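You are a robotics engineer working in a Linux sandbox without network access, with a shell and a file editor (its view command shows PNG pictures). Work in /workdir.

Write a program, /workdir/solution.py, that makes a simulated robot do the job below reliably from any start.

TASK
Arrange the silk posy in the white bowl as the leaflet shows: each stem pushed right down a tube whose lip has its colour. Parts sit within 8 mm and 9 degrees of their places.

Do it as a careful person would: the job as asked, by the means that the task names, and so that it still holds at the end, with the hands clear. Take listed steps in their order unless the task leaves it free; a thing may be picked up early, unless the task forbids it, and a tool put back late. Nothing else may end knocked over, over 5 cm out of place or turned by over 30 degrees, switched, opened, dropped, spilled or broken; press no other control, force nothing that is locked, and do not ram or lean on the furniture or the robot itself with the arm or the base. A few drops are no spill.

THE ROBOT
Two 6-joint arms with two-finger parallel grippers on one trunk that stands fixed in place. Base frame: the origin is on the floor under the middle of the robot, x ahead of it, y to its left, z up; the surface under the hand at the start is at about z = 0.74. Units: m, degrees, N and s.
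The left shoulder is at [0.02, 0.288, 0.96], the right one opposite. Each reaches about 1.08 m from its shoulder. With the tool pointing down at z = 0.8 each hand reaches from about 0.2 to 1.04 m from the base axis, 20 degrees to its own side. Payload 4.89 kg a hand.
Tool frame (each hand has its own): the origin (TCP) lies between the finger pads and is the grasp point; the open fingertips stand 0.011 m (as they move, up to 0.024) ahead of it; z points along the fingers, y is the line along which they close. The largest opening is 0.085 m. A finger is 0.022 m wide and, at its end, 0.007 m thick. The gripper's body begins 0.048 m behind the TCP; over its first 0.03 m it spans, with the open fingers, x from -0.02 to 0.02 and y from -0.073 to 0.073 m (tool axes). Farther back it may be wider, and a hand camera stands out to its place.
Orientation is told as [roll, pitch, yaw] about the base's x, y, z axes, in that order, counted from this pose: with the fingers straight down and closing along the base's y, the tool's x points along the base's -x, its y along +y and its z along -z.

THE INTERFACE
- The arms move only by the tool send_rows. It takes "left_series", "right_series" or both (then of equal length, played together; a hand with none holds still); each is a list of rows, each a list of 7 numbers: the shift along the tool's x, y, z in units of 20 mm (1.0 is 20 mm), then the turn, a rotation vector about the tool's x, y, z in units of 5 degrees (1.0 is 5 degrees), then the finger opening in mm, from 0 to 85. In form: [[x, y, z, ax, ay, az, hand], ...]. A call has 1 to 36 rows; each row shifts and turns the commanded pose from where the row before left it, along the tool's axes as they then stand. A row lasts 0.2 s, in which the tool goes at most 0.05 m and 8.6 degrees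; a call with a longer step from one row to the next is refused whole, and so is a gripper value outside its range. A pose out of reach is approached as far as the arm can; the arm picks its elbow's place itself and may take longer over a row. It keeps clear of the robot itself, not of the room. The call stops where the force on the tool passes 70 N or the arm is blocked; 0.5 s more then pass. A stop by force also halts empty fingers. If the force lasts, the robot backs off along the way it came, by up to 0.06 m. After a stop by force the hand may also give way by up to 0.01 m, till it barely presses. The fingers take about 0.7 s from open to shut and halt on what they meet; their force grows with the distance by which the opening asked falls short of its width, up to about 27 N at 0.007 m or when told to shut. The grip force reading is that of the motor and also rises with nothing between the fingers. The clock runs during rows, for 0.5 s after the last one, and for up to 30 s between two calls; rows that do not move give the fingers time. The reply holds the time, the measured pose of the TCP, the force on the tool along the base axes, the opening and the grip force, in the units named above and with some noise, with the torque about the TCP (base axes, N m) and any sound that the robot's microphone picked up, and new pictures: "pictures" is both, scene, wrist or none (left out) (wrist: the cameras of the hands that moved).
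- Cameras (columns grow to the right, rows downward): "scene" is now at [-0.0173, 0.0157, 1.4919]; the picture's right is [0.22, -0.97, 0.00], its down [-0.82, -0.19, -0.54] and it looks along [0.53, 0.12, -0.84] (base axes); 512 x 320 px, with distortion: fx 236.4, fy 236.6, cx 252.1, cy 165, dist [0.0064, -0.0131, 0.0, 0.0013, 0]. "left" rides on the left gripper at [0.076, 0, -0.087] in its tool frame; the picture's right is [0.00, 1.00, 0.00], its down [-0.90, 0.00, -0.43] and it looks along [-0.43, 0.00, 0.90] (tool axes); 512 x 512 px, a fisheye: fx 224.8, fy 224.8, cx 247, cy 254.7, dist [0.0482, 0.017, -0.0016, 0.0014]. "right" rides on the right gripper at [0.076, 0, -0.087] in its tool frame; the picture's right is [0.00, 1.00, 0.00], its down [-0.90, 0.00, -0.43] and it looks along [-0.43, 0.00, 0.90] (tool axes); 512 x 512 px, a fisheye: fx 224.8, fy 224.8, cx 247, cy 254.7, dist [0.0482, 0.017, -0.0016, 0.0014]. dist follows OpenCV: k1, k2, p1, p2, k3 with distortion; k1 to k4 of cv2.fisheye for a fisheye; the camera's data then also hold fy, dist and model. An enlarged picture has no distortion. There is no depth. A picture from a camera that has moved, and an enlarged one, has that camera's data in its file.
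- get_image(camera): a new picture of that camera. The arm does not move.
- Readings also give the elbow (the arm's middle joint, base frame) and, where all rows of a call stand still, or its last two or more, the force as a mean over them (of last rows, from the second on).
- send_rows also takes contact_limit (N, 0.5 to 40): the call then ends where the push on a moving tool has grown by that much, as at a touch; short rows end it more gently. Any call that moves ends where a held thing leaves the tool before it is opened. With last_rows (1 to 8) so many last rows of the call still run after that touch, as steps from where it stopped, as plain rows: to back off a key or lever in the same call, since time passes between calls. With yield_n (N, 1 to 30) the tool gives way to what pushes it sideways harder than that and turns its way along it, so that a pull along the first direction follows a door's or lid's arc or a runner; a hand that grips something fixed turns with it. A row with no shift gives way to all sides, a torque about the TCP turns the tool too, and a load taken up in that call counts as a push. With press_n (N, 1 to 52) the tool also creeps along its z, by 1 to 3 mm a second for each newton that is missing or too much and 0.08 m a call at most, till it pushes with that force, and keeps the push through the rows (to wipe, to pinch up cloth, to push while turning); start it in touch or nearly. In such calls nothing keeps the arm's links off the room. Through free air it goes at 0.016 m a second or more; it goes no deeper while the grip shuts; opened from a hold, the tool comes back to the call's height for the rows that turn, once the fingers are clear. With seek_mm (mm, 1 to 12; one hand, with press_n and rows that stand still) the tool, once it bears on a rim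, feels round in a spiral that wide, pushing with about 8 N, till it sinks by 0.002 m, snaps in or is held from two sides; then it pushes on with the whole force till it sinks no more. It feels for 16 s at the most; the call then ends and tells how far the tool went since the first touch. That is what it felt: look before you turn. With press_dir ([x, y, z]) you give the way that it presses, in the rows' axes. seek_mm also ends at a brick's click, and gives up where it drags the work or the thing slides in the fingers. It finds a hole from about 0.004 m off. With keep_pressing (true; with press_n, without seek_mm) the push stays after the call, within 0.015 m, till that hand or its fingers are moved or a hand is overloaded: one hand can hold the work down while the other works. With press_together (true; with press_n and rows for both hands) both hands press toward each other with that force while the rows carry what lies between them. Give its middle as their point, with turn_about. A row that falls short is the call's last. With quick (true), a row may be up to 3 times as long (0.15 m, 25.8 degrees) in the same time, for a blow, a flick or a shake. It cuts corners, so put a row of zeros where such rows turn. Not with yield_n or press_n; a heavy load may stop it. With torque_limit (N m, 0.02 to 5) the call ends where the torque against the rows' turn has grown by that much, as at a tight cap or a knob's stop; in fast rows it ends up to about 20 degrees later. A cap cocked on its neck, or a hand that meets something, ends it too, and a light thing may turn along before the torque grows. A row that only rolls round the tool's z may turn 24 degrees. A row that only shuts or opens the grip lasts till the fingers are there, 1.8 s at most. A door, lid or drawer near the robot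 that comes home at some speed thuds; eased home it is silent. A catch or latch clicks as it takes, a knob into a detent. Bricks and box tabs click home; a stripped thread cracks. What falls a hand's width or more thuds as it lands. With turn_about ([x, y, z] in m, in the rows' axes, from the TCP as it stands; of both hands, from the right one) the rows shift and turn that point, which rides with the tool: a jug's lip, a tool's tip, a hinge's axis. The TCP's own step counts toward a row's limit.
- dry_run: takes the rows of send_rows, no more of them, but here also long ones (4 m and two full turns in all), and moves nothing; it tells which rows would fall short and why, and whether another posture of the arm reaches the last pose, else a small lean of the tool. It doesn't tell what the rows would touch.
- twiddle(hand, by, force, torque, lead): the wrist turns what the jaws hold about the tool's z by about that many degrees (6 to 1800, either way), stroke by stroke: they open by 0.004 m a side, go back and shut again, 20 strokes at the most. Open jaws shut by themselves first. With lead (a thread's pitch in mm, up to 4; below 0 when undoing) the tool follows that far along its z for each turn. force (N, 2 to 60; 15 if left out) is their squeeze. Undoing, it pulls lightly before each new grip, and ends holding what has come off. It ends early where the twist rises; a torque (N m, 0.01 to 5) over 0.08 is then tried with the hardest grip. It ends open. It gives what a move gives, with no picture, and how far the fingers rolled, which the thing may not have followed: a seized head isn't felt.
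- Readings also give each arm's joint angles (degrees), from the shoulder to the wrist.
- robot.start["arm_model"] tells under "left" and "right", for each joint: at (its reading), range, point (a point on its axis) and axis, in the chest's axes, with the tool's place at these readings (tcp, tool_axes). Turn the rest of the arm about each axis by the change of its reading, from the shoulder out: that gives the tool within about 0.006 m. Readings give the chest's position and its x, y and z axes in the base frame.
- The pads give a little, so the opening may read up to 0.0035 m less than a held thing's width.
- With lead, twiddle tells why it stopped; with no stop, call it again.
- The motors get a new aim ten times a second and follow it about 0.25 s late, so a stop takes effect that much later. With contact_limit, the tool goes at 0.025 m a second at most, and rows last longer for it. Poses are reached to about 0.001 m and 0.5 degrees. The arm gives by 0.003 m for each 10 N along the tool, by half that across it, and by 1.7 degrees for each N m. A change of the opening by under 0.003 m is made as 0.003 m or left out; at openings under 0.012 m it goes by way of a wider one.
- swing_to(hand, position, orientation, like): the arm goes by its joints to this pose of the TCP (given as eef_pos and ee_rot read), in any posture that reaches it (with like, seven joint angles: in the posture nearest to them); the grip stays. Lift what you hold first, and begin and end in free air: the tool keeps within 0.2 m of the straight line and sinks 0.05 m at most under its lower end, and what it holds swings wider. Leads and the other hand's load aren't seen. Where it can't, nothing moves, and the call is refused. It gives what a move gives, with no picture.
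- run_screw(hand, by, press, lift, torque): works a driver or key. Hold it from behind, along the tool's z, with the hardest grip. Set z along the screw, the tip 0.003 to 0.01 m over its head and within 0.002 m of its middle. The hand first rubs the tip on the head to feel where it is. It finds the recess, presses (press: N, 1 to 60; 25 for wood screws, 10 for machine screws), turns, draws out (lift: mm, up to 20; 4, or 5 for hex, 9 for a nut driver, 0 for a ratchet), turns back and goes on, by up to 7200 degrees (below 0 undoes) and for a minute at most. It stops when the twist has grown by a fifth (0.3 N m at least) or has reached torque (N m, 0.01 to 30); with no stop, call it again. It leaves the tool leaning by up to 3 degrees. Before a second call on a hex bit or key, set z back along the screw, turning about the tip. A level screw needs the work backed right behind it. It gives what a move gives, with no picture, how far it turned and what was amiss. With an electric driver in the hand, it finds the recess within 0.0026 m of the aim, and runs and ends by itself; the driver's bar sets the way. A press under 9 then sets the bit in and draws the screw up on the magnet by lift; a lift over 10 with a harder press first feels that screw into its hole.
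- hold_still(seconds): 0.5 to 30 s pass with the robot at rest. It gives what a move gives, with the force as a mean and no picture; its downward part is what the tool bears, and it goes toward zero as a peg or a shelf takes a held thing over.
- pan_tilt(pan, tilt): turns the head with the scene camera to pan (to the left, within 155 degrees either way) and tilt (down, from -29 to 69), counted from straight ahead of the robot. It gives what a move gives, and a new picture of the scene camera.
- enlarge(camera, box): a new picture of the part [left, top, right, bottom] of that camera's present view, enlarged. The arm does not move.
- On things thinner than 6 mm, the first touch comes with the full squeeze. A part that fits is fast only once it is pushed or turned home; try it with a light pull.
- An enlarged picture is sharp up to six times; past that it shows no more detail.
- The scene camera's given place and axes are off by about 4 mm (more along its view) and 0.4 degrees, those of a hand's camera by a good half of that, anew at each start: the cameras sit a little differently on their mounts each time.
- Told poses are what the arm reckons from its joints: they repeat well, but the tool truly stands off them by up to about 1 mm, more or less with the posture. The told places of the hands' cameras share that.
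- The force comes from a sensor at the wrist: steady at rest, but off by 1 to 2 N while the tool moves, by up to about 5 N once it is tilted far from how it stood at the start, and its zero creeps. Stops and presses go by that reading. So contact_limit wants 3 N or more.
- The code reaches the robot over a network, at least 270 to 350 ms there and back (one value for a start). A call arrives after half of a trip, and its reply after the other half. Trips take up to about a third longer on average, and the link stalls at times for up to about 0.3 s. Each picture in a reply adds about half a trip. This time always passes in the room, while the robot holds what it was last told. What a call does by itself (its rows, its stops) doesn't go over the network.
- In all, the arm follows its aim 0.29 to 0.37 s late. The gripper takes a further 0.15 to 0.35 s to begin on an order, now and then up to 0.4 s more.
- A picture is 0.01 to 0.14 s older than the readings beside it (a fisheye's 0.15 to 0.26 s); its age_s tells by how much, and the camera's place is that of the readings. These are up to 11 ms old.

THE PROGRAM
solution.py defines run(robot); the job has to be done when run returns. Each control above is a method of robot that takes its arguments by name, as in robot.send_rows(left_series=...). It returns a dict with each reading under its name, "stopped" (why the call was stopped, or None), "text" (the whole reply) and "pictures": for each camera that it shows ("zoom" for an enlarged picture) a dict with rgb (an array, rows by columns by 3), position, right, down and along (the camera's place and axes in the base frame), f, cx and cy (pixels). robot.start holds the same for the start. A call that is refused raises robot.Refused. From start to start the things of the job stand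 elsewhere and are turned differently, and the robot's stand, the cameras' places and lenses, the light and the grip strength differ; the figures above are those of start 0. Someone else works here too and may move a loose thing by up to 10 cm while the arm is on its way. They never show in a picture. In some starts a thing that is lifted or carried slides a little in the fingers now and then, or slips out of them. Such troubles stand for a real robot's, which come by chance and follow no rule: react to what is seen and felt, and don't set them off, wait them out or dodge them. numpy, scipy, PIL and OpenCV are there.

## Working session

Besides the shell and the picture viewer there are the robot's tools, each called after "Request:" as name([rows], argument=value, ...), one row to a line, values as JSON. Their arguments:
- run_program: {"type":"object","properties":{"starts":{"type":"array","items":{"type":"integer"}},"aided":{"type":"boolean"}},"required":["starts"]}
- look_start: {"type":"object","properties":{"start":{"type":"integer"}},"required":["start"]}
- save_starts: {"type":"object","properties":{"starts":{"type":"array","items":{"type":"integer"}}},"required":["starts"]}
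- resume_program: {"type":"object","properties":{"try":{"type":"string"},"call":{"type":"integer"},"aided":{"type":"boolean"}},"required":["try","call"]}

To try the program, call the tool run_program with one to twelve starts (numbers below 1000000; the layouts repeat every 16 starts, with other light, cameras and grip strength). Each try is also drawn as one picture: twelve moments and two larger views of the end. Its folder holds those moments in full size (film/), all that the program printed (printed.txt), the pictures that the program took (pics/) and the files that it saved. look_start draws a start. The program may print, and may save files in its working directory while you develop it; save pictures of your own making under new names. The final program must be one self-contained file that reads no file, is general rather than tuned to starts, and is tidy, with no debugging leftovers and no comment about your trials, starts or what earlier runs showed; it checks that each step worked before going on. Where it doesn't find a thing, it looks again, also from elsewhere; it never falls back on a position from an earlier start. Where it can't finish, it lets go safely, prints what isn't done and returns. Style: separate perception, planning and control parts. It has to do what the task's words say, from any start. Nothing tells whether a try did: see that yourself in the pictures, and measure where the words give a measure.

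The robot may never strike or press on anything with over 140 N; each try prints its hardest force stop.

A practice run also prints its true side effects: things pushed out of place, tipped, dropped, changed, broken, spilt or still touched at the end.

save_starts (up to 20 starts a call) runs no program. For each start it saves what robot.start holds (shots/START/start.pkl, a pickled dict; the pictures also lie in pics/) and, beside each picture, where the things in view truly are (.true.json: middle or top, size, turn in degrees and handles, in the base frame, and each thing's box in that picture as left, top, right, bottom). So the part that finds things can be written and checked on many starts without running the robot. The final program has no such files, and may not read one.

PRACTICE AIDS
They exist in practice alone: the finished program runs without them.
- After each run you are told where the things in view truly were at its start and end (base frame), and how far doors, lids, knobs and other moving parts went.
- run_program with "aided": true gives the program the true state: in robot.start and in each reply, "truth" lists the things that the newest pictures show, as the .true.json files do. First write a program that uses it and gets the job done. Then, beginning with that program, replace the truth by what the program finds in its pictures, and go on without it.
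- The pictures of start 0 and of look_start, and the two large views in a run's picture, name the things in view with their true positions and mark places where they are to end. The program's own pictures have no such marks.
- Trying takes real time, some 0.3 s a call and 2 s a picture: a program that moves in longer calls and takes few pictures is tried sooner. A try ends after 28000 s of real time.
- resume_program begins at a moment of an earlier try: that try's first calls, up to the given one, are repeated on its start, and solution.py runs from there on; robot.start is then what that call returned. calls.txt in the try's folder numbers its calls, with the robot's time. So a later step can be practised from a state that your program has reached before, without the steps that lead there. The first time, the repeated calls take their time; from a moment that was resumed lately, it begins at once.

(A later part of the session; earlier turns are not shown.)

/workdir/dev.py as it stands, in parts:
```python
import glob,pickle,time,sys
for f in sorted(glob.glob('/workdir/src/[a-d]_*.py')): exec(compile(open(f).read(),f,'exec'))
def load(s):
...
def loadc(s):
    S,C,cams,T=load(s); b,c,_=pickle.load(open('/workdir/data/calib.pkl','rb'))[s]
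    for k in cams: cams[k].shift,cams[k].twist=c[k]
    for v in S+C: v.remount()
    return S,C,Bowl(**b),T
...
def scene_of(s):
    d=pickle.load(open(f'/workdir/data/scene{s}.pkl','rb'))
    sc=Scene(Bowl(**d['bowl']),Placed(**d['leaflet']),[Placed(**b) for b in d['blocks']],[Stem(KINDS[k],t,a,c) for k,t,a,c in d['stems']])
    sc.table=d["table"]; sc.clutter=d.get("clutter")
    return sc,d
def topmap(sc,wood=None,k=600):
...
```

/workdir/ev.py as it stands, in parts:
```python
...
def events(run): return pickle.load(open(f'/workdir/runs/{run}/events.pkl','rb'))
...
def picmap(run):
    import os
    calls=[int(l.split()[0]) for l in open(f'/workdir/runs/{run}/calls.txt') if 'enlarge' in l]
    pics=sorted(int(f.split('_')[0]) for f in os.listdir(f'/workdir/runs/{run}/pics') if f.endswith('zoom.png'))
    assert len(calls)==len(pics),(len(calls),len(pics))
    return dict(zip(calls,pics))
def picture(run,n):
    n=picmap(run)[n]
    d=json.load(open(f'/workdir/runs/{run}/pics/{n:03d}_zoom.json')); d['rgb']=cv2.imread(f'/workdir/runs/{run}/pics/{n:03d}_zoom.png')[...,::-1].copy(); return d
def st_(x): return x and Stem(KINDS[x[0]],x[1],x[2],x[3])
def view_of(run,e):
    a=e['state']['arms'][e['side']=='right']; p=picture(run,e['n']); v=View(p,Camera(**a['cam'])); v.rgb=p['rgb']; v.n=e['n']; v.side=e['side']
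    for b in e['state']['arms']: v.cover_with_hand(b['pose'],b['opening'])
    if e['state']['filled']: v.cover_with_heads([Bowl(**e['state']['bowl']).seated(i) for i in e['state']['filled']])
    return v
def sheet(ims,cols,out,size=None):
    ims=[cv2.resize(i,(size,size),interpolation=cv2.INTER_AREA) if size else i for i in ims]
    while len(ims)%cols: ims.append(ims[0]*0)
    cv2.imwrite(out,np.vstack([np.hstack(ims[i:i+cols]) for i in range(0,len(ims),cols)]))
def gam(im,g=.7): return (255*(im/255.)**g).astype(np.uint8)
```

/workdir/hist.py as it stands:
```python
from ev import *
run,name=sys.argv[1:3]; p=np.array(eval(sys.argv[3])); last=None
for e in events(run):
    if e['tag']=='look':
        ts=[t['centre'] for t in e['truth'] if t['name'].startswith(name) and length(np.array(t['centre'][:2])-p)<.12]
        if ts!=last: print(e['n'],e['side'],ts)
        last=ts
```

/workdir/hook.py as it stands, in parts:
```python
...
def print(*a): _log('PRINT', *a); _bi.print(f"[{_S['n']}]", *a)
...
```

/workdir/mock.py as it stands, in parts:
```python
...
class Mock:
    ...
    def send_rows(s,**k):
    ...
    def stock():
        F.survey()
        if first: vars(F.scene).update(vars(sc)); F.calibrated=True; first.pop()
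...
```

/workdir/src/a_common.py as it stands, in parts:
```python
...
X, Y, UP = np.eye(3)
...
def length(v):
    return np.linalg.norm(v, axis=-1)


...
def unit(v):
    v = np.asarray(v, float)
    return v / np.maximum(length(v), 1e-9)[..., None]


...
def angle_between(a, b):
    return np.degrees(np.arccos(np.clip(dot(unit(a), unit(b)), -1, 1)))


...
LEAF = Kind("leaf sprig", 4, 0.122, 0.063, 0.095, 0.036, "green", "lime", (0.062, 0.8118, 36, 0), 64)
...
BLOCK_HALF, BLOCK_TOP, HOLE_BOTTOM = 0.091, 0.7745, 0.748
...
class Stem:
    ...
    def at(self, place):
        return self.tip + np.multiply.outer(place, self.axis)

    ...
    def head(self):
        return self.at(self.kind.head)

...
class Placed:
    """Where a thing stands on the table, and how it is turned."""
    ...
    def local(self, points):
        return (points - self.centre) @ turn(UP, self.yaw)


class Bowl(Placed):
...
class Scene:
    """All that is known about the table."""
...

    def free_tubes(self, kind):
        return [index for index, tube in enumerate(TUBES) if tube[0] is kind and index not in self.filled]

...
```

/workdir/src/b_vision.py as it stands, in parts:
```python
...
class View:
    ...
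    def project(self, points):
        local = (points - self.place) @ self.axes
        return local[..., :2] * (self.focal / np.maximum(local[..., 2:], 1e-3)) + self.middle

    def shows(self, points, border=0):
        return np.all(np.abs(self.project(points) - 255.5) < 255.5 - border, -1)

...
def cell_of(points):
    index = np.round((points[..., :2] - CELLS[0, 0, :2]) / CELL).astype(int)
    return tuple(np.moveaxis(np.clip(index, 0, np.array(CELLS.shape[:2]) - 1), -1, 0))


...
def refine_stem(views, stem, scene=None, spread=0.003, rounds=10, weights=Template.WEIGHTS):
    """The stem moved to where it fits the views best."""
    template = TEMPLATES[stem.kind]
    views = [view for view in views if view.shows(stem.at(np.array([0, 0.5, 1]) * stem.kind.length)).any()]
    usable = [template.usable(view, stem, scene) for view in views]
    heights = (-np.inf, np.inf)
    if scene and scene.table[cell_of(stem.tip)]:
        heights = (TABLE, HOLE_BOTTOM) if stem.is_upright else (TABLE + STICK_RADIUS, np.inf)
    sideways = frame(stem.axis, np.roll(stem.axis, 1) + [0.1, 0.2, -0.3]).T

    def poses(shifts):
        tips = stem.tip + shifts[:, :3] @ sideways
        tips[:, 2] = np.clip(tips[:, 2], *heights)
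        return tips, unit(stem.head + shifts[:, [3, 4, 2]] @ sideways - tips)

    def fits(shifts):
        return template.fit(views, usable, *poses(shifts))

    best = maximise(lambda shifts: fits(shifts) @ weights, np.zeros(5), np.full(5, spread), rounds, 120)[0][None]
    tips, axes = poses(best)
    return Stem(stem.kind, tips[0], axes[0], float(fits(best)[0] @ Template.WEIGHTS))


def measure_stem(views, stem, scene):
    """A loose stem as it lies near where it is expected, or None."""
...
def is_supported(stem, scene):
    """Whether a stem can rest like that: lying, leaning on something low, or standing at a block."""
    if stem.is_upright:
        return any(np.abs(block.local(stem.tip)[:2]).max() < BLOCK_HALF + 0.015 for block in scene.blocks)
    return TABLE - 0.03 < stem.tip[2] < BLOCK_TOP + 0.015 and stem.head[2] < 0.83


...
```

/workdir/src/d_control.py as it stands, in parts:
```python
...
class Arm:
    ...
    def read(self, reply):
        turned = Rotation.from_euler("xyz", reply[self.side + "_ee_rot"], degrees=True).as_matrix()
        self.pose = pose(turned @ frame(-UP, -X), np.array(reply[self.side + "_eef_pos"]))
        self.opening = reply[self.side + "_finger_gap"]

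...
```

```bash
cd /workdir && cat > grips.py <<'E'
import re,glob,sys
rows=[]
for f in sorted(sum([glob.glob(f'runs/{p}*/dev.txt') for p in sys.argv[1:]],[])):
    L=open(f).read().split('\n')
    for i,l in enumerate(L):
        m=re.search(r'GRIP (\w+) (\w+).*?\[(.*?)\] pl (\S+) sl (\S+) side \S+ at \[(.*?)\] .*gap (\S+) cost (\S+) tilt (\d+)',l)
        if not m or float(m[3].split()[2])>.88 : continue
        nxt=[]
        for x in L[i+1:i+12]:
            if 'GRIP' in x or 'INSERT' in x: break
            nxt.append(x)
        t='\n'.join(nxt); g=re.search(r'got (\w+) (\S+)',t); h=re.search(r'hold \w+ pl (\S+) sl (\S+) side (\S+) at \[(.*?)\]',t); pr=re.search(r'PRINT Looking again: (.*)',t)
        if float(m[7])>.021: continue
        rows.append((float(m[6].split(',')[2]),f[5:16],l[1:5],m[2],m[4],m[5],m[7],m[9],g and g[2],h and (round(float(h[2])-float(m[5])),h[4].split(',')[2]),pr and pr[1][:45]))
print(len(rows))
for r in sorted(rows,key=lambda r:r[0]):
    if r[0]>21.5 or r[-1] or (r[-2] and abs(r[-2][0])>5) or (r[8] and float(r[8])<.004): print(*r)
import collections; print(collections.Counter(round(r[0]) for r in rows))
E
python3 grips.py 012 016; grep -B9 -A1 "PRINT" runs/016_start18/dev.txt | cut -c1-190
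```

```text
169
15.9 012_start14  552 cream 60.6 82.0 0.02 1 0.0045 None the right hand has not reached its goal.
15.9 016_start17  741 pink 80.6 82.0 0.02 1 0.02 None the right hand has not got the pink rose.
18.4 012_start14  378 cream 50.9 82.0 0.02 1 0.02 None the left hand has not got the cream rose.
18.9 012_start15   80 leaf 51.7 64.0 0.02 17 0.0199 None the left hand has not got the leaf sprig.
18.9 012_start3/   95 leaf 51.7 64.0 0.02 17 0.0199 None the right hand has not got the leaf sprig.
18.9 016_start18   78 leaf 51.7 64.0 0.02 17 0.0045 None the leaf sprig has slipped out of the left ha
19.9 012_start14  504 cream 57.7 106.0 0.02 25 0.0045 None the right hand has not reached its goal.
20.3 012_start6/  374 cream 71.2 82.0 0.02 6 0.0048 None the cream rose has slipped out of the left ha
20.3 016_start18  494 pink 91.2 -82.0 0.02 20 0.0048 None the pink rose has slipped out of the left han
22.3 012_start11  510 cream 71.5 82.0 0.014 30 0.0043 (0, ' 22.0') None
22.3 016_start18  373 cream 61.5 82.0 0.02 20 0.0048 (0, ' 20.7') None
22.3 016_start18  455 cream 71.5 82.0 0.014 30 0.0045 (-1, ' 21.9') None
22.3 016_start23  182 pink 81.5 82.0 0.014 30 0.0049 None None
22.3 016_start24  424 cream 71.5 82.0 0.01 40 0.0046 (0, ' 21.9') None
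22.3 016_start25  429 cream 71.5 82.0 0.014 40 0.0048 (0, ' 21.4') None
22.4 016_start26  487 cream 49.3 94.0 0.02 16 0.0032 None the cream rose has slipped out of the left ha
Counter({16: 50, 19: 43, 20: 32, 18: 27, 13: 9, 22: 7, 21: 1})
[  68  155.1]   feel right True left 6.9 tip off 0.6 [1.9, 0.8, 0.1] 0.0045
[  71  159.8]   inserted True 1
[  78  176.2]   stem leaf sprig [0.511 0.629 0.758] score 0.87 dtip [-0.7, 0.5, -1.4] dhead [-0.7, 0.6, -0.9] z [2.3, 16.8] truth-me [2.2, 2.1, -1.6] along 0.7
[  78  176.2] GRIP left leaf sprig [0.51  0.629 0.757] pl 51.7 sl 64.0 side 0.0 at [-3.3, -0.0, 18.9] score 0.70 gap 0.02 cost 1.2 tilt 17
[  81  184.7]   feel left False left 0.6  [0.1, -0.1, 1.7] 0.0203
[  82  186.8]   got True 0.0045
[  83  189.6]   feel left False left 1.1 tip off 0.3 [-0.2, 0.0, 1.1] 0.0045
[  84  191.8]    stop: stopped in row 7 (left hand): the held thing left the tool; the commanded pose is now the measured one
[  84  191.8]    TEXT  0.0], [0.0, 0.0, 1.0]] head pan, tilt: [11.8, 53.8] heard: thud stopped in row 7 (left hand): the held thing left the tool; the commanded pose is now the measured one
[  85  193.2] PRINT Looking again: the leaf sprig has slipped out of the left hand.
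[ 110  228.7]   bowl ([0.4, -0.0], -0.1) [0, 0, 13, 15, 0, 0, 0, 2, 10, 16, 8, 0]
--
[ 482 1148.2]   feel left False left 1.6 tip off 1.4 [-0.1, -1.3, -0.2] 0.0387
[ 484 1152.5]   feel left True left 5.1 tip off 1.0 [-0.3, -0.3, 0.2] 0.0387
[ 487 1157.2]   inserted True 12
[ 494 1180.4]   stem pink rose [0.41  0.295 0.762] score 0.78 dtip [2.9, 0.3, 0.0] dhead [2.3, 0.6, -3.9] z [2.3, 17.7] truth-me [0.4, 0.6, 0.2] along -0.5
[ 494 1180.4] GRIP left pink rose [0.412 0.296 0.758] pl 91.2 sl -82.0 side -0.0 at [1.2, -0.0, 20.3] score 0.68 gap 0.02 cost 2.9 tilt 20
[ 497 1188.0]   feel left False left 1.2  [-1.0, -0.6, -0.3] 0.02
[ 498 1190.0]   got True 0.0048
[ 499 1192.7]   feel left False left 1.0 tip off 0.9 [-0.8, -0.6, -0.9] 0.0048
[ 500 1194.4]    stop: stopped in row 5 (left hand): the held thing left the tool; the commanded pose is now the measured one
[ 501 1195.7] PRINT Looking again: the pink rose has slipped out of the left hand.
[ 526 1230.7]   bowl ([0.1, -0.0], 0.2) [0, 6, 16, 15, 2, 0, 0, 0, 12, 10, 0, 0]
--
[ 650 1529.2]   bowl ([-0.9, 0.7], -0.7) [10]
[ 651 1532.5]   feel right False left 0.7 tip off 0.3 [0.3, -1.0, 1.2] 0.0384
[ 652 1534.5]   pre tip off 1.2
[ 653 1538.6]   feel right False left 1.1 tip off 2.0 [-0.1, -1.0, 0.1] 0.0384
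[ 655 1544.2]   feel right True left 2.0 tip off 1.3 [0.0, -0.7, 0.7] 0.0384
[ 657 1549.7]   inserted False 14
[ 663 1565.2]   held score 0.75 dtip [9.3, -8.0, -6.6] dhead [0.4, 0.3, 2.1] 
[ 663 1565.2]   hold right pl 129.7 sl 71.2 side -7.1 at [0.9, -0.6, 9.6] score 0.75 gap 0.0384
[ 664 1570.9] INSERT right None
[ 664 1570.9] PRINT Looking again: the right hand cannot bring the pink rose to a tube.
[ 664 1570.9] PUT DOWN right
```

```bash
cd /workdir && export OMP_NUM_THREADS=1 && sed -n 10,26p runs/016_start17/dev.txt | cut -c1-200; sed -n 62,78p runs/016_start17/calls.txt | tr '\n' ';'; grep -A12 "^\[ 741" runs/016_start17/dev.txt | cut -c1-200; python3 hist.py 016_start17 pink "[.66,-.18]"; python3 - <<'E'
from ev import *
run='016_start17'
ns=[n for n in picmap(run) if n in (19,15,17,21,64,66,68)]; print(ns)
ims=[gam(picture(run,n)['rgb'][...,::-1]) for n in [n for n in picmap(run) if 14<=n<=21][:3]+[n for n in picmap(run) if 60<=n<=68][-3:]]
sheet(ims,3,'v/a.png',420)
E
```

```text
[  61  137.1]   off goal left False [3.2, 1.6, -2.5] [0.42 0.62 1.08]
[  68  146.8]   stem leaf sprig [ 0.406 -0.299  0.763] score 0.85 dtip [-0.2, 1.7, -2.6] dhead [-0.6, 0.8, -5.9] z [2.3, 17.6] truth-me [2.3, -0.3, -2.1] along 0.9
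[  68  146.8] GRIP right leaf sprig [ 0.406 -0.298  0.758] pl 51.7 sl 64.0 side -0.0 at [-3.3, -0.0, 18.9] score 0.74 gap 0.02 cost 0.9 tilt 17
[  71  154.6]   feel right False left 0.4  [0.1, 0.6, 0.3] 0.02
[  72  156.8]   got True 0.0044
[  73  159.5]    TEXT  0.0], [0.0, 0.0, 1.0]] head pan, tilt: [14.9, 56.5] heard: thud, thud
[  73  159.5]   feel right False left 0.6 tip off 1.0 [-0.1, 0.4, -0.4] 0.0044
[  78  173.0]   held score 0.79 dtip [0.1, -0.4, -0.2] dhead [1.4, 0.9, -1.1] truth-me [-4.6, -0.5, 1.4] along 0.8
[  78  173.0]   hold right pl 52.2 sl 64.3 side -1.4 at [-3.4, -1.3, 19.2] score 0.79 gap 0.0044
[  79  179.2] INSERT right (0, 180)
[  81  184.2]   bowl ([-0.5, 0.3], -0.2) [13]
[  82  187.4]   feel right False left 0.5 tip off 0.5 [-0.5, -0.7, 0.2] 0.0044
[  83  189.4]   pre tip off 0.2
[  84  193.5]   feel right False left 0.8 tip off 0.7 [0.1, -1.6, 1.8] 0.0044
[  86  197.9]   feel right True left 6.3 tip off 0.3 [0.5, -1.4, 0.4] 0.0044
[  89  202.6]   inserted True 1
[  96  220.6]   stem leaf sprig [0.319 0.096 0.757] score 0.88 dtip [1.4, -1.2, 0.0] dhead [1.3, -0.8, 0.0] z [2.3, 16.8] truth-me [0.3, -2.1, -1.6] along 0.2
62 138.4 s send_rows;63 141.0 s send_rows;64 141.3 s enlarge;65 144.2 s send_rows;66 144.5 s enlarge;67 146.8 s send_rows;68 147.1 s enlarge;69 149.7 s send_rows;70 151.0 s send_rows;71 154.6 s send_rows;72 156.8 s send_rows;73 159.5 s send_rows;74 161.8 s send_rows;75 167.8 s send_rows;76 173.0 s send_rows;77 173.3 s enlarge;78 173.8 s enlarge;[ 741 1561.5]   stem pink rose [ 0.673 -0.206  0.756] score 0.70 dtip [1.5, -0.3, -0.5] dhead [0.9, -0.6, 2.6] z [2.3, 18.9] truth-me [-0.9, -0.9, -0.5] along -0.9
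[ 741 1561.5]   stem pink rose [ 0.603 -0.404  0.759] score 0.81 dtip [1.1, 2.5, 0.0] dhead [0.8, 2.4, -1.1] z [2.3, 18.0] 
[ 741 1561.5] GRIP right pink rose [ 0.604 -0.402  0.758] pl 80.6 sl 82.0 side -0.0 at [-0.6, -0.0, 15.9] score 0.60 gap 0.02 cost 0.3 tilt 1
[ 744 1570.6]   feel right False left 0.9  [0.1, 0.4, 0.0] 0.0196
[ 747 1576.8]   got False 0.02
[ 747 1576.8] PRINT Looking again: the right hand has not got the pink rose.
[ 773 1614.5]   bowl ([0.1, 0.2], 0.2) [0, 0, 11, 7, 0, 0, 0, 5, 14, 12, 6, 0]
[ 773 1614.5] STOCK [0.5186 0.1489 2.2982] blocks 2 pink 0.63 pink 0.63 pink 0.56 red  0.67
[ 779 1628.7]   stem pink rose [ 0.584 -0.311  0.765] score 0.84 dtip [-0.8, 2.2, 0.0] dhead [-0.2, 1.6, -5.5] z [2.3, 19.1] 
[ 779 1628.7] GRIP right pink rose [ 0.584 -0.309  0.759] pl 80.6 sl 82.0 side 0.0 at [-0.6, -0.0, 15.9] score 0.63 gap 0.02 cost 0.3 tilt 1
[ 782 1636.7]   feel right False left 0.6  [0.1, 0.2, 0.2] 0.0204
[ 783 1638.6]   got True 0.0044
[ 784 1641.4]   feel right False left 0.5 tip off 0.6 [0.1, 0.4, -0.7] 0.0044
[ 787 1654.4]   off goal left False [-4.3, 1.2, -1.8] [ 0.47 -0.14  0.98]
[ 790 1655.7]   held score 0.80 dtip [0.0, -0.4, -1.2] dhead [1.8, -0.1, -1.6] 
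28 right []
64 right [[0.673, -0.266, 0.751]]
828 left []
[64, 66, 68]
```

View /workdir/v/a.png

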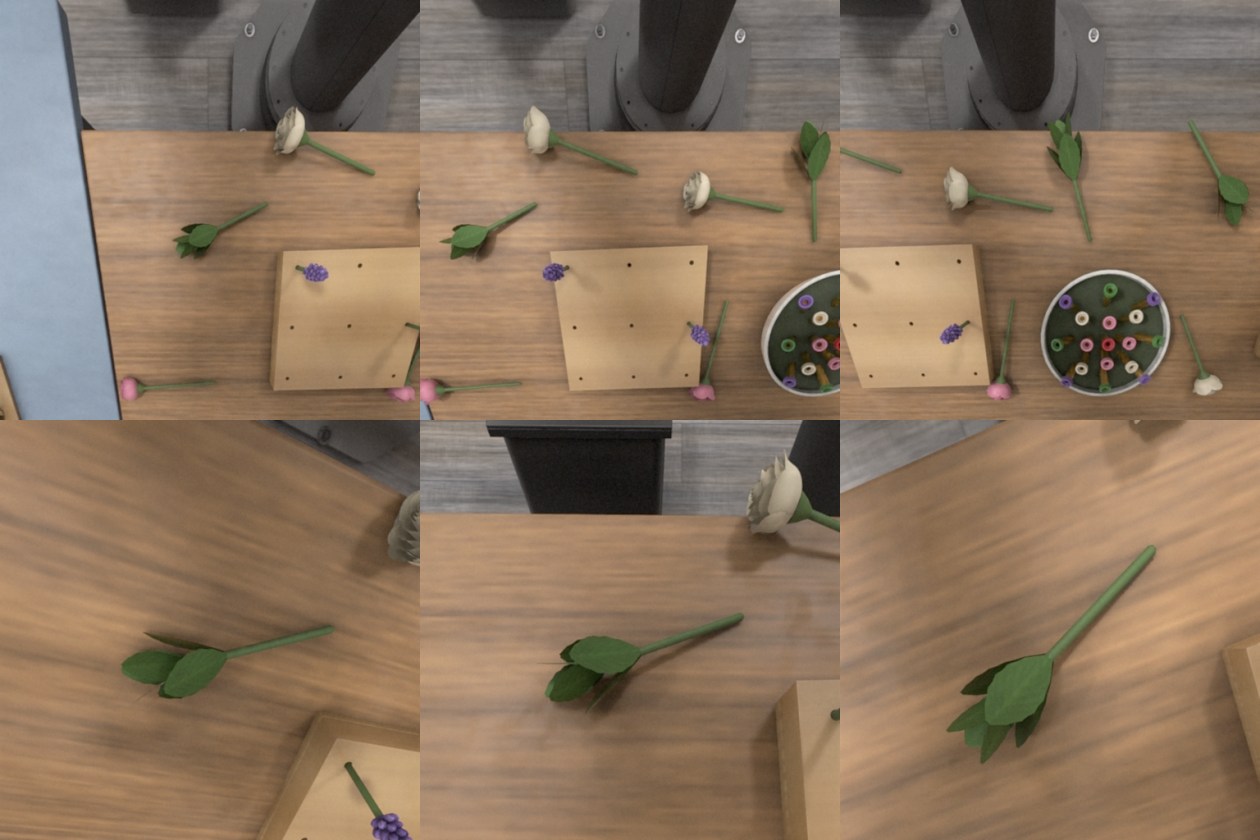

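```bash
cd /workdir && cat > solution.py <<'E'
def run(robot):
    def show(tag,q):
        print(tag,q['t'],q['right_eef_pos'],[t['centre'] for t in q.get('truth',[]) if 'cream' in t['name'] and t['centre'][1]<-.1], 'thud' in q['text'])
    show('s',robot.send_rows(right_series=[[0,0,0,0,0,0,20]],pictures='both'))
    for i in range(3): show('close',robot.send_rows(right_series=[[0,0,0,0,0,0,0]],pictures='wrist'))
    for i in range(3): show('lift',robot.send_rows(right_series=[[0.07,0,-.24,0,0,0,0]]*2,pictures='wrist'))
E
```

```text
(no output)
```

Request:
resume_program(try="016_start17", call=71, aided=true)

```text
start 17: the program ran to its end; ended at 165 s after 7 calls; force stops 0; side effects: ps cream3 on the floor; ps leaf3 is still touched; picture: runs/017_start17/film.png
truly, at the start (base frame, m): posy bowl middle [0.518, 0.148, 0.779], turned -88.0 degrees; leaf sprig middle [0.336, 0.268, 0.75], turned 122.0 degrees; leaf sprig middle [0.352, 0.105, 0.75], turned -74.0 degrees; leaf sprig middle [0.345, 0.437, 0.75], turned -174.0 degrees; leaf sprig middle [0.394, -0.268, 0.75], turned 20.0 degrees; lavender stem middle [0.391, 0.394, 0.808], turned -90.0 degrees; lavender stem middle [0.436, -0.178, 0.808], turned 2.0 degrees; lavender stem middle [0.463, 0.544, 0.808], turned 90.0 degrees; lavender stem middle [0.501, -0.027, 0.808], turned -178.0 degrees; cream rose middle [0.552, 0.289, 0.752], turned 117.0 degrees; cream rose middle [0.364, 0.021, 0.751], turned -6.0 degrees; cream rose middle [0.339, 0.569, 0.75], turned -61.0 degrees; cream rose middle [0.319, -0.153, 0.752], turned -17.0 degrees; pink rose middle [0.694, 0.473, 0.752], turned 163.0 degrees; pink rose middle [0.549, 0.015, 0.751], turned 77.0 degrees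; pink rose middle [0.376, 0.635, 0.752], turned 120.0 degrees
truly, at the end (base frame, m): posy bowl middle [0.518, 0.148, 0.779], turned -88.0 degrees; leaf sprig middle [0.336, 0.268, 0.75], turned 122.0 degrees; leaf sprig middle [0.352, 0.105, 0.75], turned -74.0 degrees; leaf sprig middle [0.345, 0.437, 0.75], turned -174.0 degrees; leaf sprig middle [0.394, -0.268, 0.781], turned 20.0 degrees; lavender stem middle [0.391, 0.394, 0.808], turned -90.0 degrees; lavender stem middle [0.436, -0.178, 0.808], turned 2.0 degrees; lavender stem middle [0.463, 0.544, 0.808], turned 90.0 degrees; lavender stem middle [0.501, -0.027, 0.808], turned -178.0 degrees; cream rose middle [0.552, 0.289, 0.752], turned 117.0 degrees; cream rose middle [0.364, 0.021, 0.751], turned -6.0 degrees; cream rose middle [0.339, 0.569, 0.75], turned -61.0 degrees; cream rose middle [0.447, -0.35, 0.011], turned 39.0 degrees; pink rose middle [0.694, 0.473, 0.752], turned 163.0 degrees; pink rose middle [0.673, -0.266, 0.751], turned 178.0 degrees; pink rose middle [0.376, 0.635, 0.752], turned 120.0 degrees
s 155.8 [0.3892, -0.2617, 0.7698] [[0.319, -0.153, 0.752]] False
close 157.8 [0.3892, -0.2617, 0.7698] [[0.319, -0.153, 0.752]] False
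close 159.1 [0.3892, -0.2617, 0.7698] [[0.319, -0.153, 0.752]] False
close 160.3 [0.3892, -0.2617, 0.7698] [[0.319, -0.153, 0.752]] False
lift 161.8 [0.3893, -0.2615, 0.7794] [[0.319, -0.153, 0.752]] False
lift 163.3 [0.389, -0.2618, 0.7896] [[0.272, -0.176, 0.71]] False
lift 164.8 [0.3891, -0.2614, 0.7999] [[0.447, -0.35, 0.012]] True
```

```bash
cd /workdir && export OMP_NUM_THREADS=1 && python3 - <<'E'
from ev import *
fs=sorted(glob.glob('runs/017_start17/pics/*right.png'))[-4:]
sheet([gam(cv2.imread(f)) for f in fs],4,'v/a.png',400)
E
```

```text
(no output)
```

View /workdir/v/a.png

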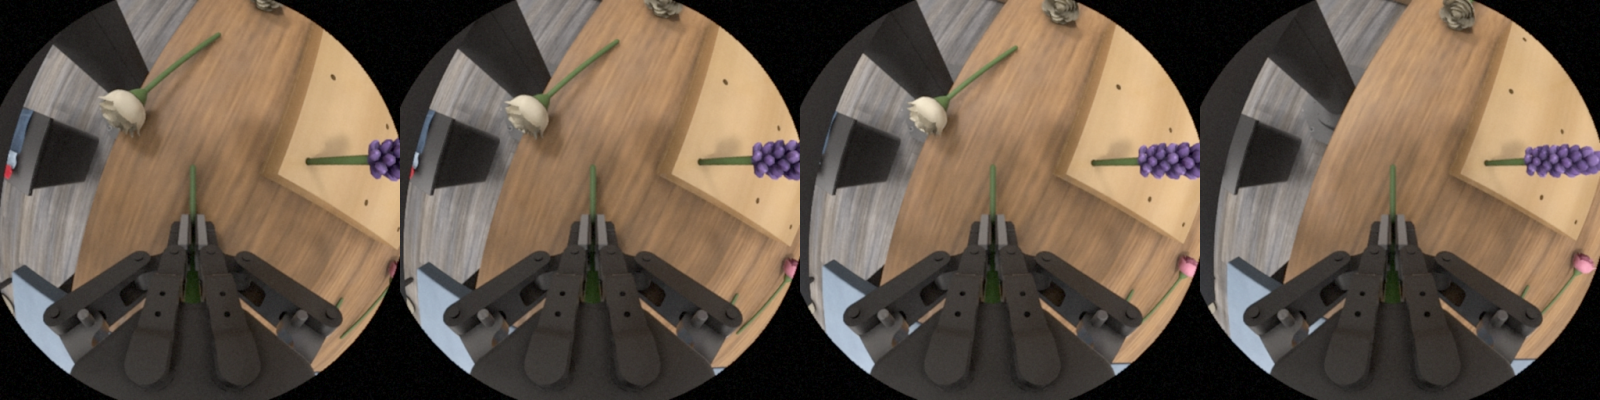

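```bash
cd /workdir && export OMP_NUM_THREADS=1 && cat > depths.py <<'E'
import re,glob,sys,collections
D=collections.defaultdict(list)
for f in sorted(sum([glob.glob(f'runs/{p}*/dev.txt') for p in sys.argv[1:]],[])):
    t=open(f).read()
    for m in re.finditer(r'INSERT (\w+) \((\d+), \d+\)\n(.*?)inserted (\w+)',t,re.S):
        fe=re.findall(r'feel \w+ (\w+) left (\S+) tip off (\S+)',m[3]); k=int(m[2])//4
        if m[4]=='True' and len(fe)==3: D[k,m[1]].append(round(37-float(fe[-1][1]),1))
        else: print(f,m[1],m[2],m[4],fe)
for k in sorted(D): print(k,sorted(D[k]))
E
python3 depths.py 016; grep -h "held score" runs/016*/dev.txt | grep -c . ; for s in 17 18 23 24 25 26 27 29; do grep -A1 "held score.*along" runs/016_start$s/dev.txt | grep -B1 "sl 6[0-9]" | grep -o "along.*" | tr '\n' ' '; echo; done
```

```text
runs/016_start17/dev.txt left 3 False [('False', '0.4', '0.3'), ('False', '0.7', '0.4'), ('True', '12.0', '1.0')]
runs/016_start17/dev.txt left 3 False [('False', '0.3', '0.2'), ('True', '21.7', '0.6')]
runs/016_start18/dev.txt left 13 False [('False', '0.5', '0.2'), ('True', '21.8', '1.3')]
runs/016_start18/dev.txt right 14 False [('False', '0.7', '0.3'), ('False', '1.1', '2.0'), ('True', '2.0', '1.3')]
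runs/016_start18/dev.txt right 16 False [('False', '0.6', '1.5'), ('False', '0.6', '0.5'), ('False', '1.4', '0.9')]
runs/016_start23/dev.txt right 14 False [('False', '0.5', '1.0'), ('True', '21.0', '1.2')]
runs/016_start25/dev.txt right 2 False [('False', '0.7', '0.9'), ('True', '22.3', '0.7')]
runs/016_start26/dev.txt left 3 False [('False', '0.5', '0.2'), ('False', '1.4', '0.7'), ('True', '11.8', '0.5')]
(0, 'left') [27.4, 27.8, 28.6, 28.9, 29.0, 29.2, 29.2, 29.3, 29.5, 29.6, 29.6, 29.7, 29.7, 29.8, 29.8, 29.9, 29.9, 30.0, 30.1, 30.6, 30.8]
(0, 'right') [27.4, 27.5, 29.1, 29.3, 29.5, 29.5, 29.8, 30.1, 30.1, 30.6, 30.7]
(1, 'left') [28.3, 28.6, 28.7, 28.7, 28.8, 29.2, 29.5, 29.7, 29.8, 29.8, 29.8, 29.8, 29.9, 30.0, 30.0, 30.1, 30.2, 31.3]
(1, 'right') [27.7, 28.6, 28.8, 29.2, 29.3, 29.4, 29.6, 29.7, 30.2, 30.2, 30.2, 30.6, 31.3]
(2, 'left') [28.9, 30.0, 30.0, 30.3, 30.4, 30.7, 30.8, 30.9, 31.0, 31.1, 31.9]
(2, 'right') [29.5, 29.5, 29.9, 30.2, 30.2, 30.3, 30.3, 30.4, 30.6, 30.8, 30.8, 31.0, 31.0, 31.3, 31.7, 31.9, 32.4]
(3, 'left') [29.7, 30.1, 30.1, 30.1, 30.3, 30.4, 30.5, 31.0, 31.1, 31.5, 31.9, 31.9, 32.2]
(3, 'right') [29.8, 30.1, 30.3, 30.6, 30.8, 30.9, 31.0, 31.1, 31.2, 31.2, 31.4, 31.8, 32.1, 32.3]
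(4, 'right') [29.4, 30.4, 30.9, 30.9, 30.9, 31.1, 31.9]
197
along 0.8 along -0.3 along 1.1 along -0.3 along 0.0 along -0.4 
along 0.3 along 1.1 along 1.4 along -0.3 
along -0.5 along -0.4 along -0.0 along 0.7 
along -0.1 along 0.2 along 0.4 along 0.2 along -0.7 
along -0.3 along 0.0 along -0.0 along -0.8 along -0.6 
along 0.7 along -0.3 along -0.2 along 0.6 along 0.4 
along -0.7 along -0.5 along -0.3 along -0.2 
along 1.9 along 1.4 along -0.6 along -0.4 
```

```bash
cd /workdir && export OMP_NUM_THREADS=1 && python3 - <<'E'
from ev import *
S,C,b,T=loadc(12); sc,d=scene_of(12)
x=[s for s in sc.loose if s.kind is LEAF and abs(s.head[1]-.361)<.01][0]
print(x.tip,x.head,x.axis,[vars(b) for b in sc.blocks]); bl=min(sc.blocks,key=lambda b:length(b.centre-x.head)); print(bl.local(x.at(np.array([0,.05,.095,.122]))).round(4))
vs=[v for v in S if v.shows(x.ends,20).all()]; ims=[]
for v in vs[:3]:
    c=v.project(x.at(.06)).astype(int); im=np.pad(gam(v.rgb[...,::-1]),((120,120),(120,120),(0,0)))[c[1]:c[1]+240,c[0]:c[0]+240]; ims.append(cv2.resize(im,(480,480),interpolation=cv2.INTER_CUBIC))
ims.append(cv2.resize(topmap(sc),(840,480)))
cv2.imwrite('v/a.png',np.hstack(ims[:2]+ims[-1:]))
E
```

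```text
[0.47225746 0.37614791 0.7423    ] [0.37966221 0.36064903 0.75682254] [-0.97468687 -0.16314601  0.15286885] [{'x': np.float64(0.46283336732396724), 'y': np.float64(0.4696454982351902), 'yaw': np.float64(-0.35639233661911296)}, {'x': np.float64(0.4625996114502448), 'y': np.float64(-0.12143670963802092), 'yaw': np.float64(-0.21796768315695342)}]
[[ 0.01   -0.0934  0.0023]
 [-0.0387 -0.1019  0.0099]
 [-0.0825 -0.1095  0.0168]
 [-0.1088 -0.1141  0.0209]]
```

View /workdir/v/a.png

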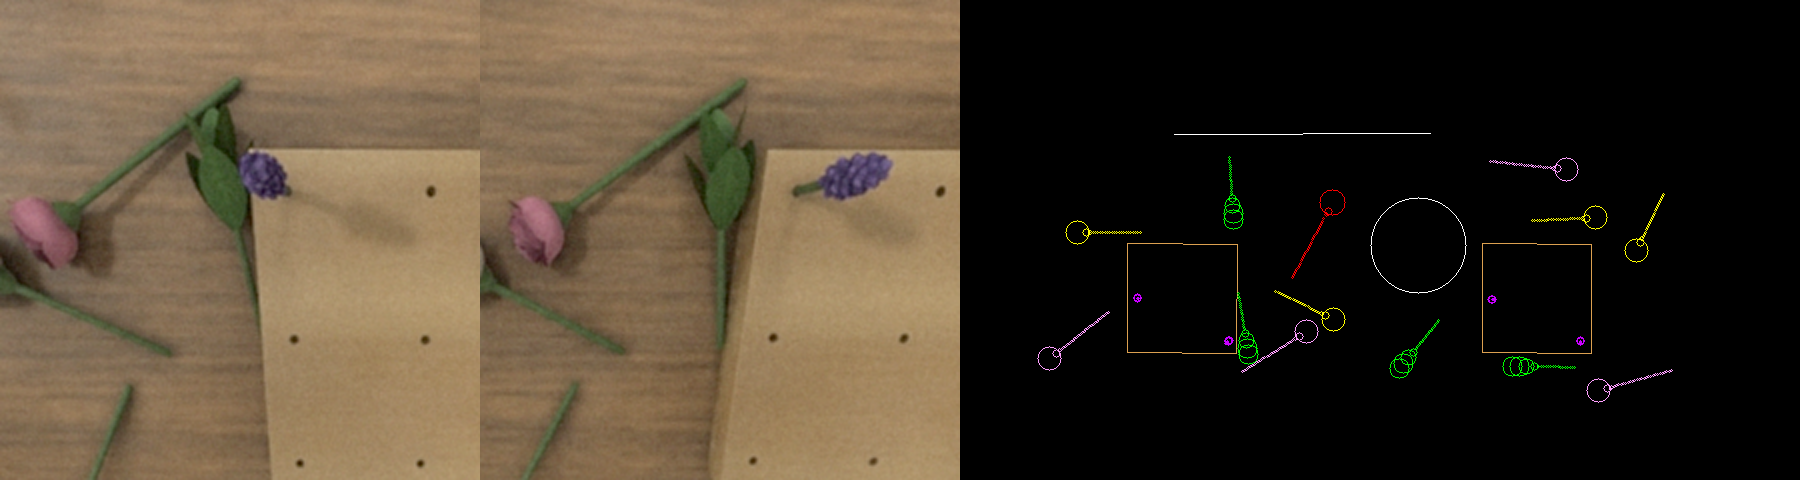

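```bash
cd /workdir && export OMP_NUM_THREADS=1 && cat > ed.py <<'E'
import re
A,B,C,D=['/workdir/src/'+x for x in ('a_common.py','b_vision.py','c_planning.py','d_control.py')]
def sub(f,a,b,n=1):
    s=open(f).read(); assert s.count(a)==n,(f,a,s.count(a)); open(f,'w').write(s.replace(a,b))
def between(f,a,b,new):
    s=open(f).read(); i=s.index(a); j=s.index(b,i); open(f,'w').write(s[:i]+new+s[j:])
E
python3 - <<'E'
from ed import *
sub(A,'''    def free_tubes(self, kind):''','''    def is_at_block(self, point, margin):
        return any(np.abs(block.local(point)[:2]).max() < BLOCK_HALF + margin for block in self.blocks)

    def free_tubes(self, kind):''')
sub(B,'''    heights = (-np.inf, np.inf)
    if scene and scene.table[cell_of(stem.tip)]:
''','''    heights, in_hole = (-np.inf, np.inf), scene and stem.is_upright and scene.is_at_block(stem.tip, -0.005)
    if in_hole:
        heights = (HOLE_BOTTOM, HOLE_BOTTOM)
    elif scene and scene.table[cell_of(stem.tip)]:
''')
sub(B,'''        return tips, unit(stem.head + shifts[:, [3, 4, 2]] @ sideways - tips)
''','''        heads = tips + UP if in_hole else stem.head + shifts[:, [3, 4, 2]] @ sideways
        return tips, unit(heads - tips)
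''')
sub(B,'''        return any(np.abs(block.local(stem.tip)[:2]).max() < BLOCK_HALF + 0.015 for block in scene.blocks)
''','''        return scene.is_at_block(stem.tip, 0.015)
''')
E
cat > t16.py <<'E'
from ev import *
def scene_from(E,e):
    s=e['state']; stock=[x for x in E if x['tag']=='stock' and x['n']<=e['n']][-1]
    return Scene(Bowl(**s['bowl']),s['leaflet'] and Placed(**s['leaflet']),[Placed(**b) for b in s['blocks']],[st_(x) for x in s['loose']],s['filled'],stock['table'],stock['clutter'])
if __name__=='__main__':
  for run in sys.argv[1:]:
    E=events(run); looks={e['n']:e for e in E if e['tag']=='look'}; o=[]
    for e in E:
        if e['tag']=='stem' and st_(e['before']).is_upright and e['after']:
            sc=scene_from(E,e); V=[view_of(run,looks[n]) for n in e['views']]; x=st_(e['before']); old=st_(e['after'])
            sc.loose=[y for y in sc.loose if length(y.head-x.head)>.001]
            new=measure_stem(V,x,sc); ts=[np.array(t['centre']) for t in e['truth'] if t['name']==x.kind.name]; t=min(ts,key=lambda t:length(t-x.at(.06)))
            o.append(f"{x.kind.name[:3]} old {length((old.head-t)[:2])*1000:.1f} ({angle_between(old.axis,UP):.1f}) new {length((new.head-t)[:2])*1000:.1f} {old.score:.2f}/{new.score:.2f}")
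    print(run,*o,sep=' | ')
E
python3 t16.py 016_start27 016_start18 016_start29 016_start23 012_start6 012_start11
```

```text
016_start27 | lav old 0.9 (1.6) new 0.4 0.73/0.69 | lav old 2.8 (2.9) new 1.5 0.67/0.64 | lav old 1.8 (3.4) new 0.9 0.68/0.65 | lav old 1.4 (0.8) new 1.3 0.71/0.70
016_start18 | lav old 1.3 (1.4) new 0.9 0.74/0.72 | lav old 1.9 (2.1) new 0.3 0.71/0.69 | lav old 1.5 (1.7) new 0.6 0.69/0.68 | lav old 1.4 (1.6) new 0.5 0.74/0.72
016_start29 | lav old 0.9 (1.4) new 0.6 0.74/0.71 | lav old 1.9 (2.2) new 0.9 0.62/0.60 | lav old 0.5 (0.2) new 0.6 0.69/0.69 | lav old 1.1 (1.2) new 0.3 0.68/0.68 | cre old 1.0 (2.5) new 1.2 0.65/0.62
016_start23 | lav old 1.3 (1.5) new 2.5 0.74/0.72 | lav old 2.3 (1.9) new 0.8 0.71/0.70 | lav old 1.8 (1.8) new 0.9 0.70/0.67 | lav old 1.2 (1.9) new 0.7 0.71/0.70
012_start6 | lea old 1.7 (4.1) new 7.2 0.62/0.62 | lav old 0.5 (1.7) new 0.8 0.66/0.64 | lav old 0.8 (1.4) new 0.2 0.67/0.64 | lav old 1.2 (1.7) new 0.2 0.66/0.63 | lav old 1.4 (2.7) new 0.3 0.62/0.63 | lav old 1.4 (2.1) new 0.4 0.73/0.70
012_start11 | lav old 0.9 (0.8) new 0.3 0.65/0.65 | lav old 1.9 (1.9) new 0.8 0.66/0.65 | lav old 1.2 (1.1) new 0.6 0.66/0.66 | lav old 0.8 (0.9) new 1.1 0.72/0.69
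```

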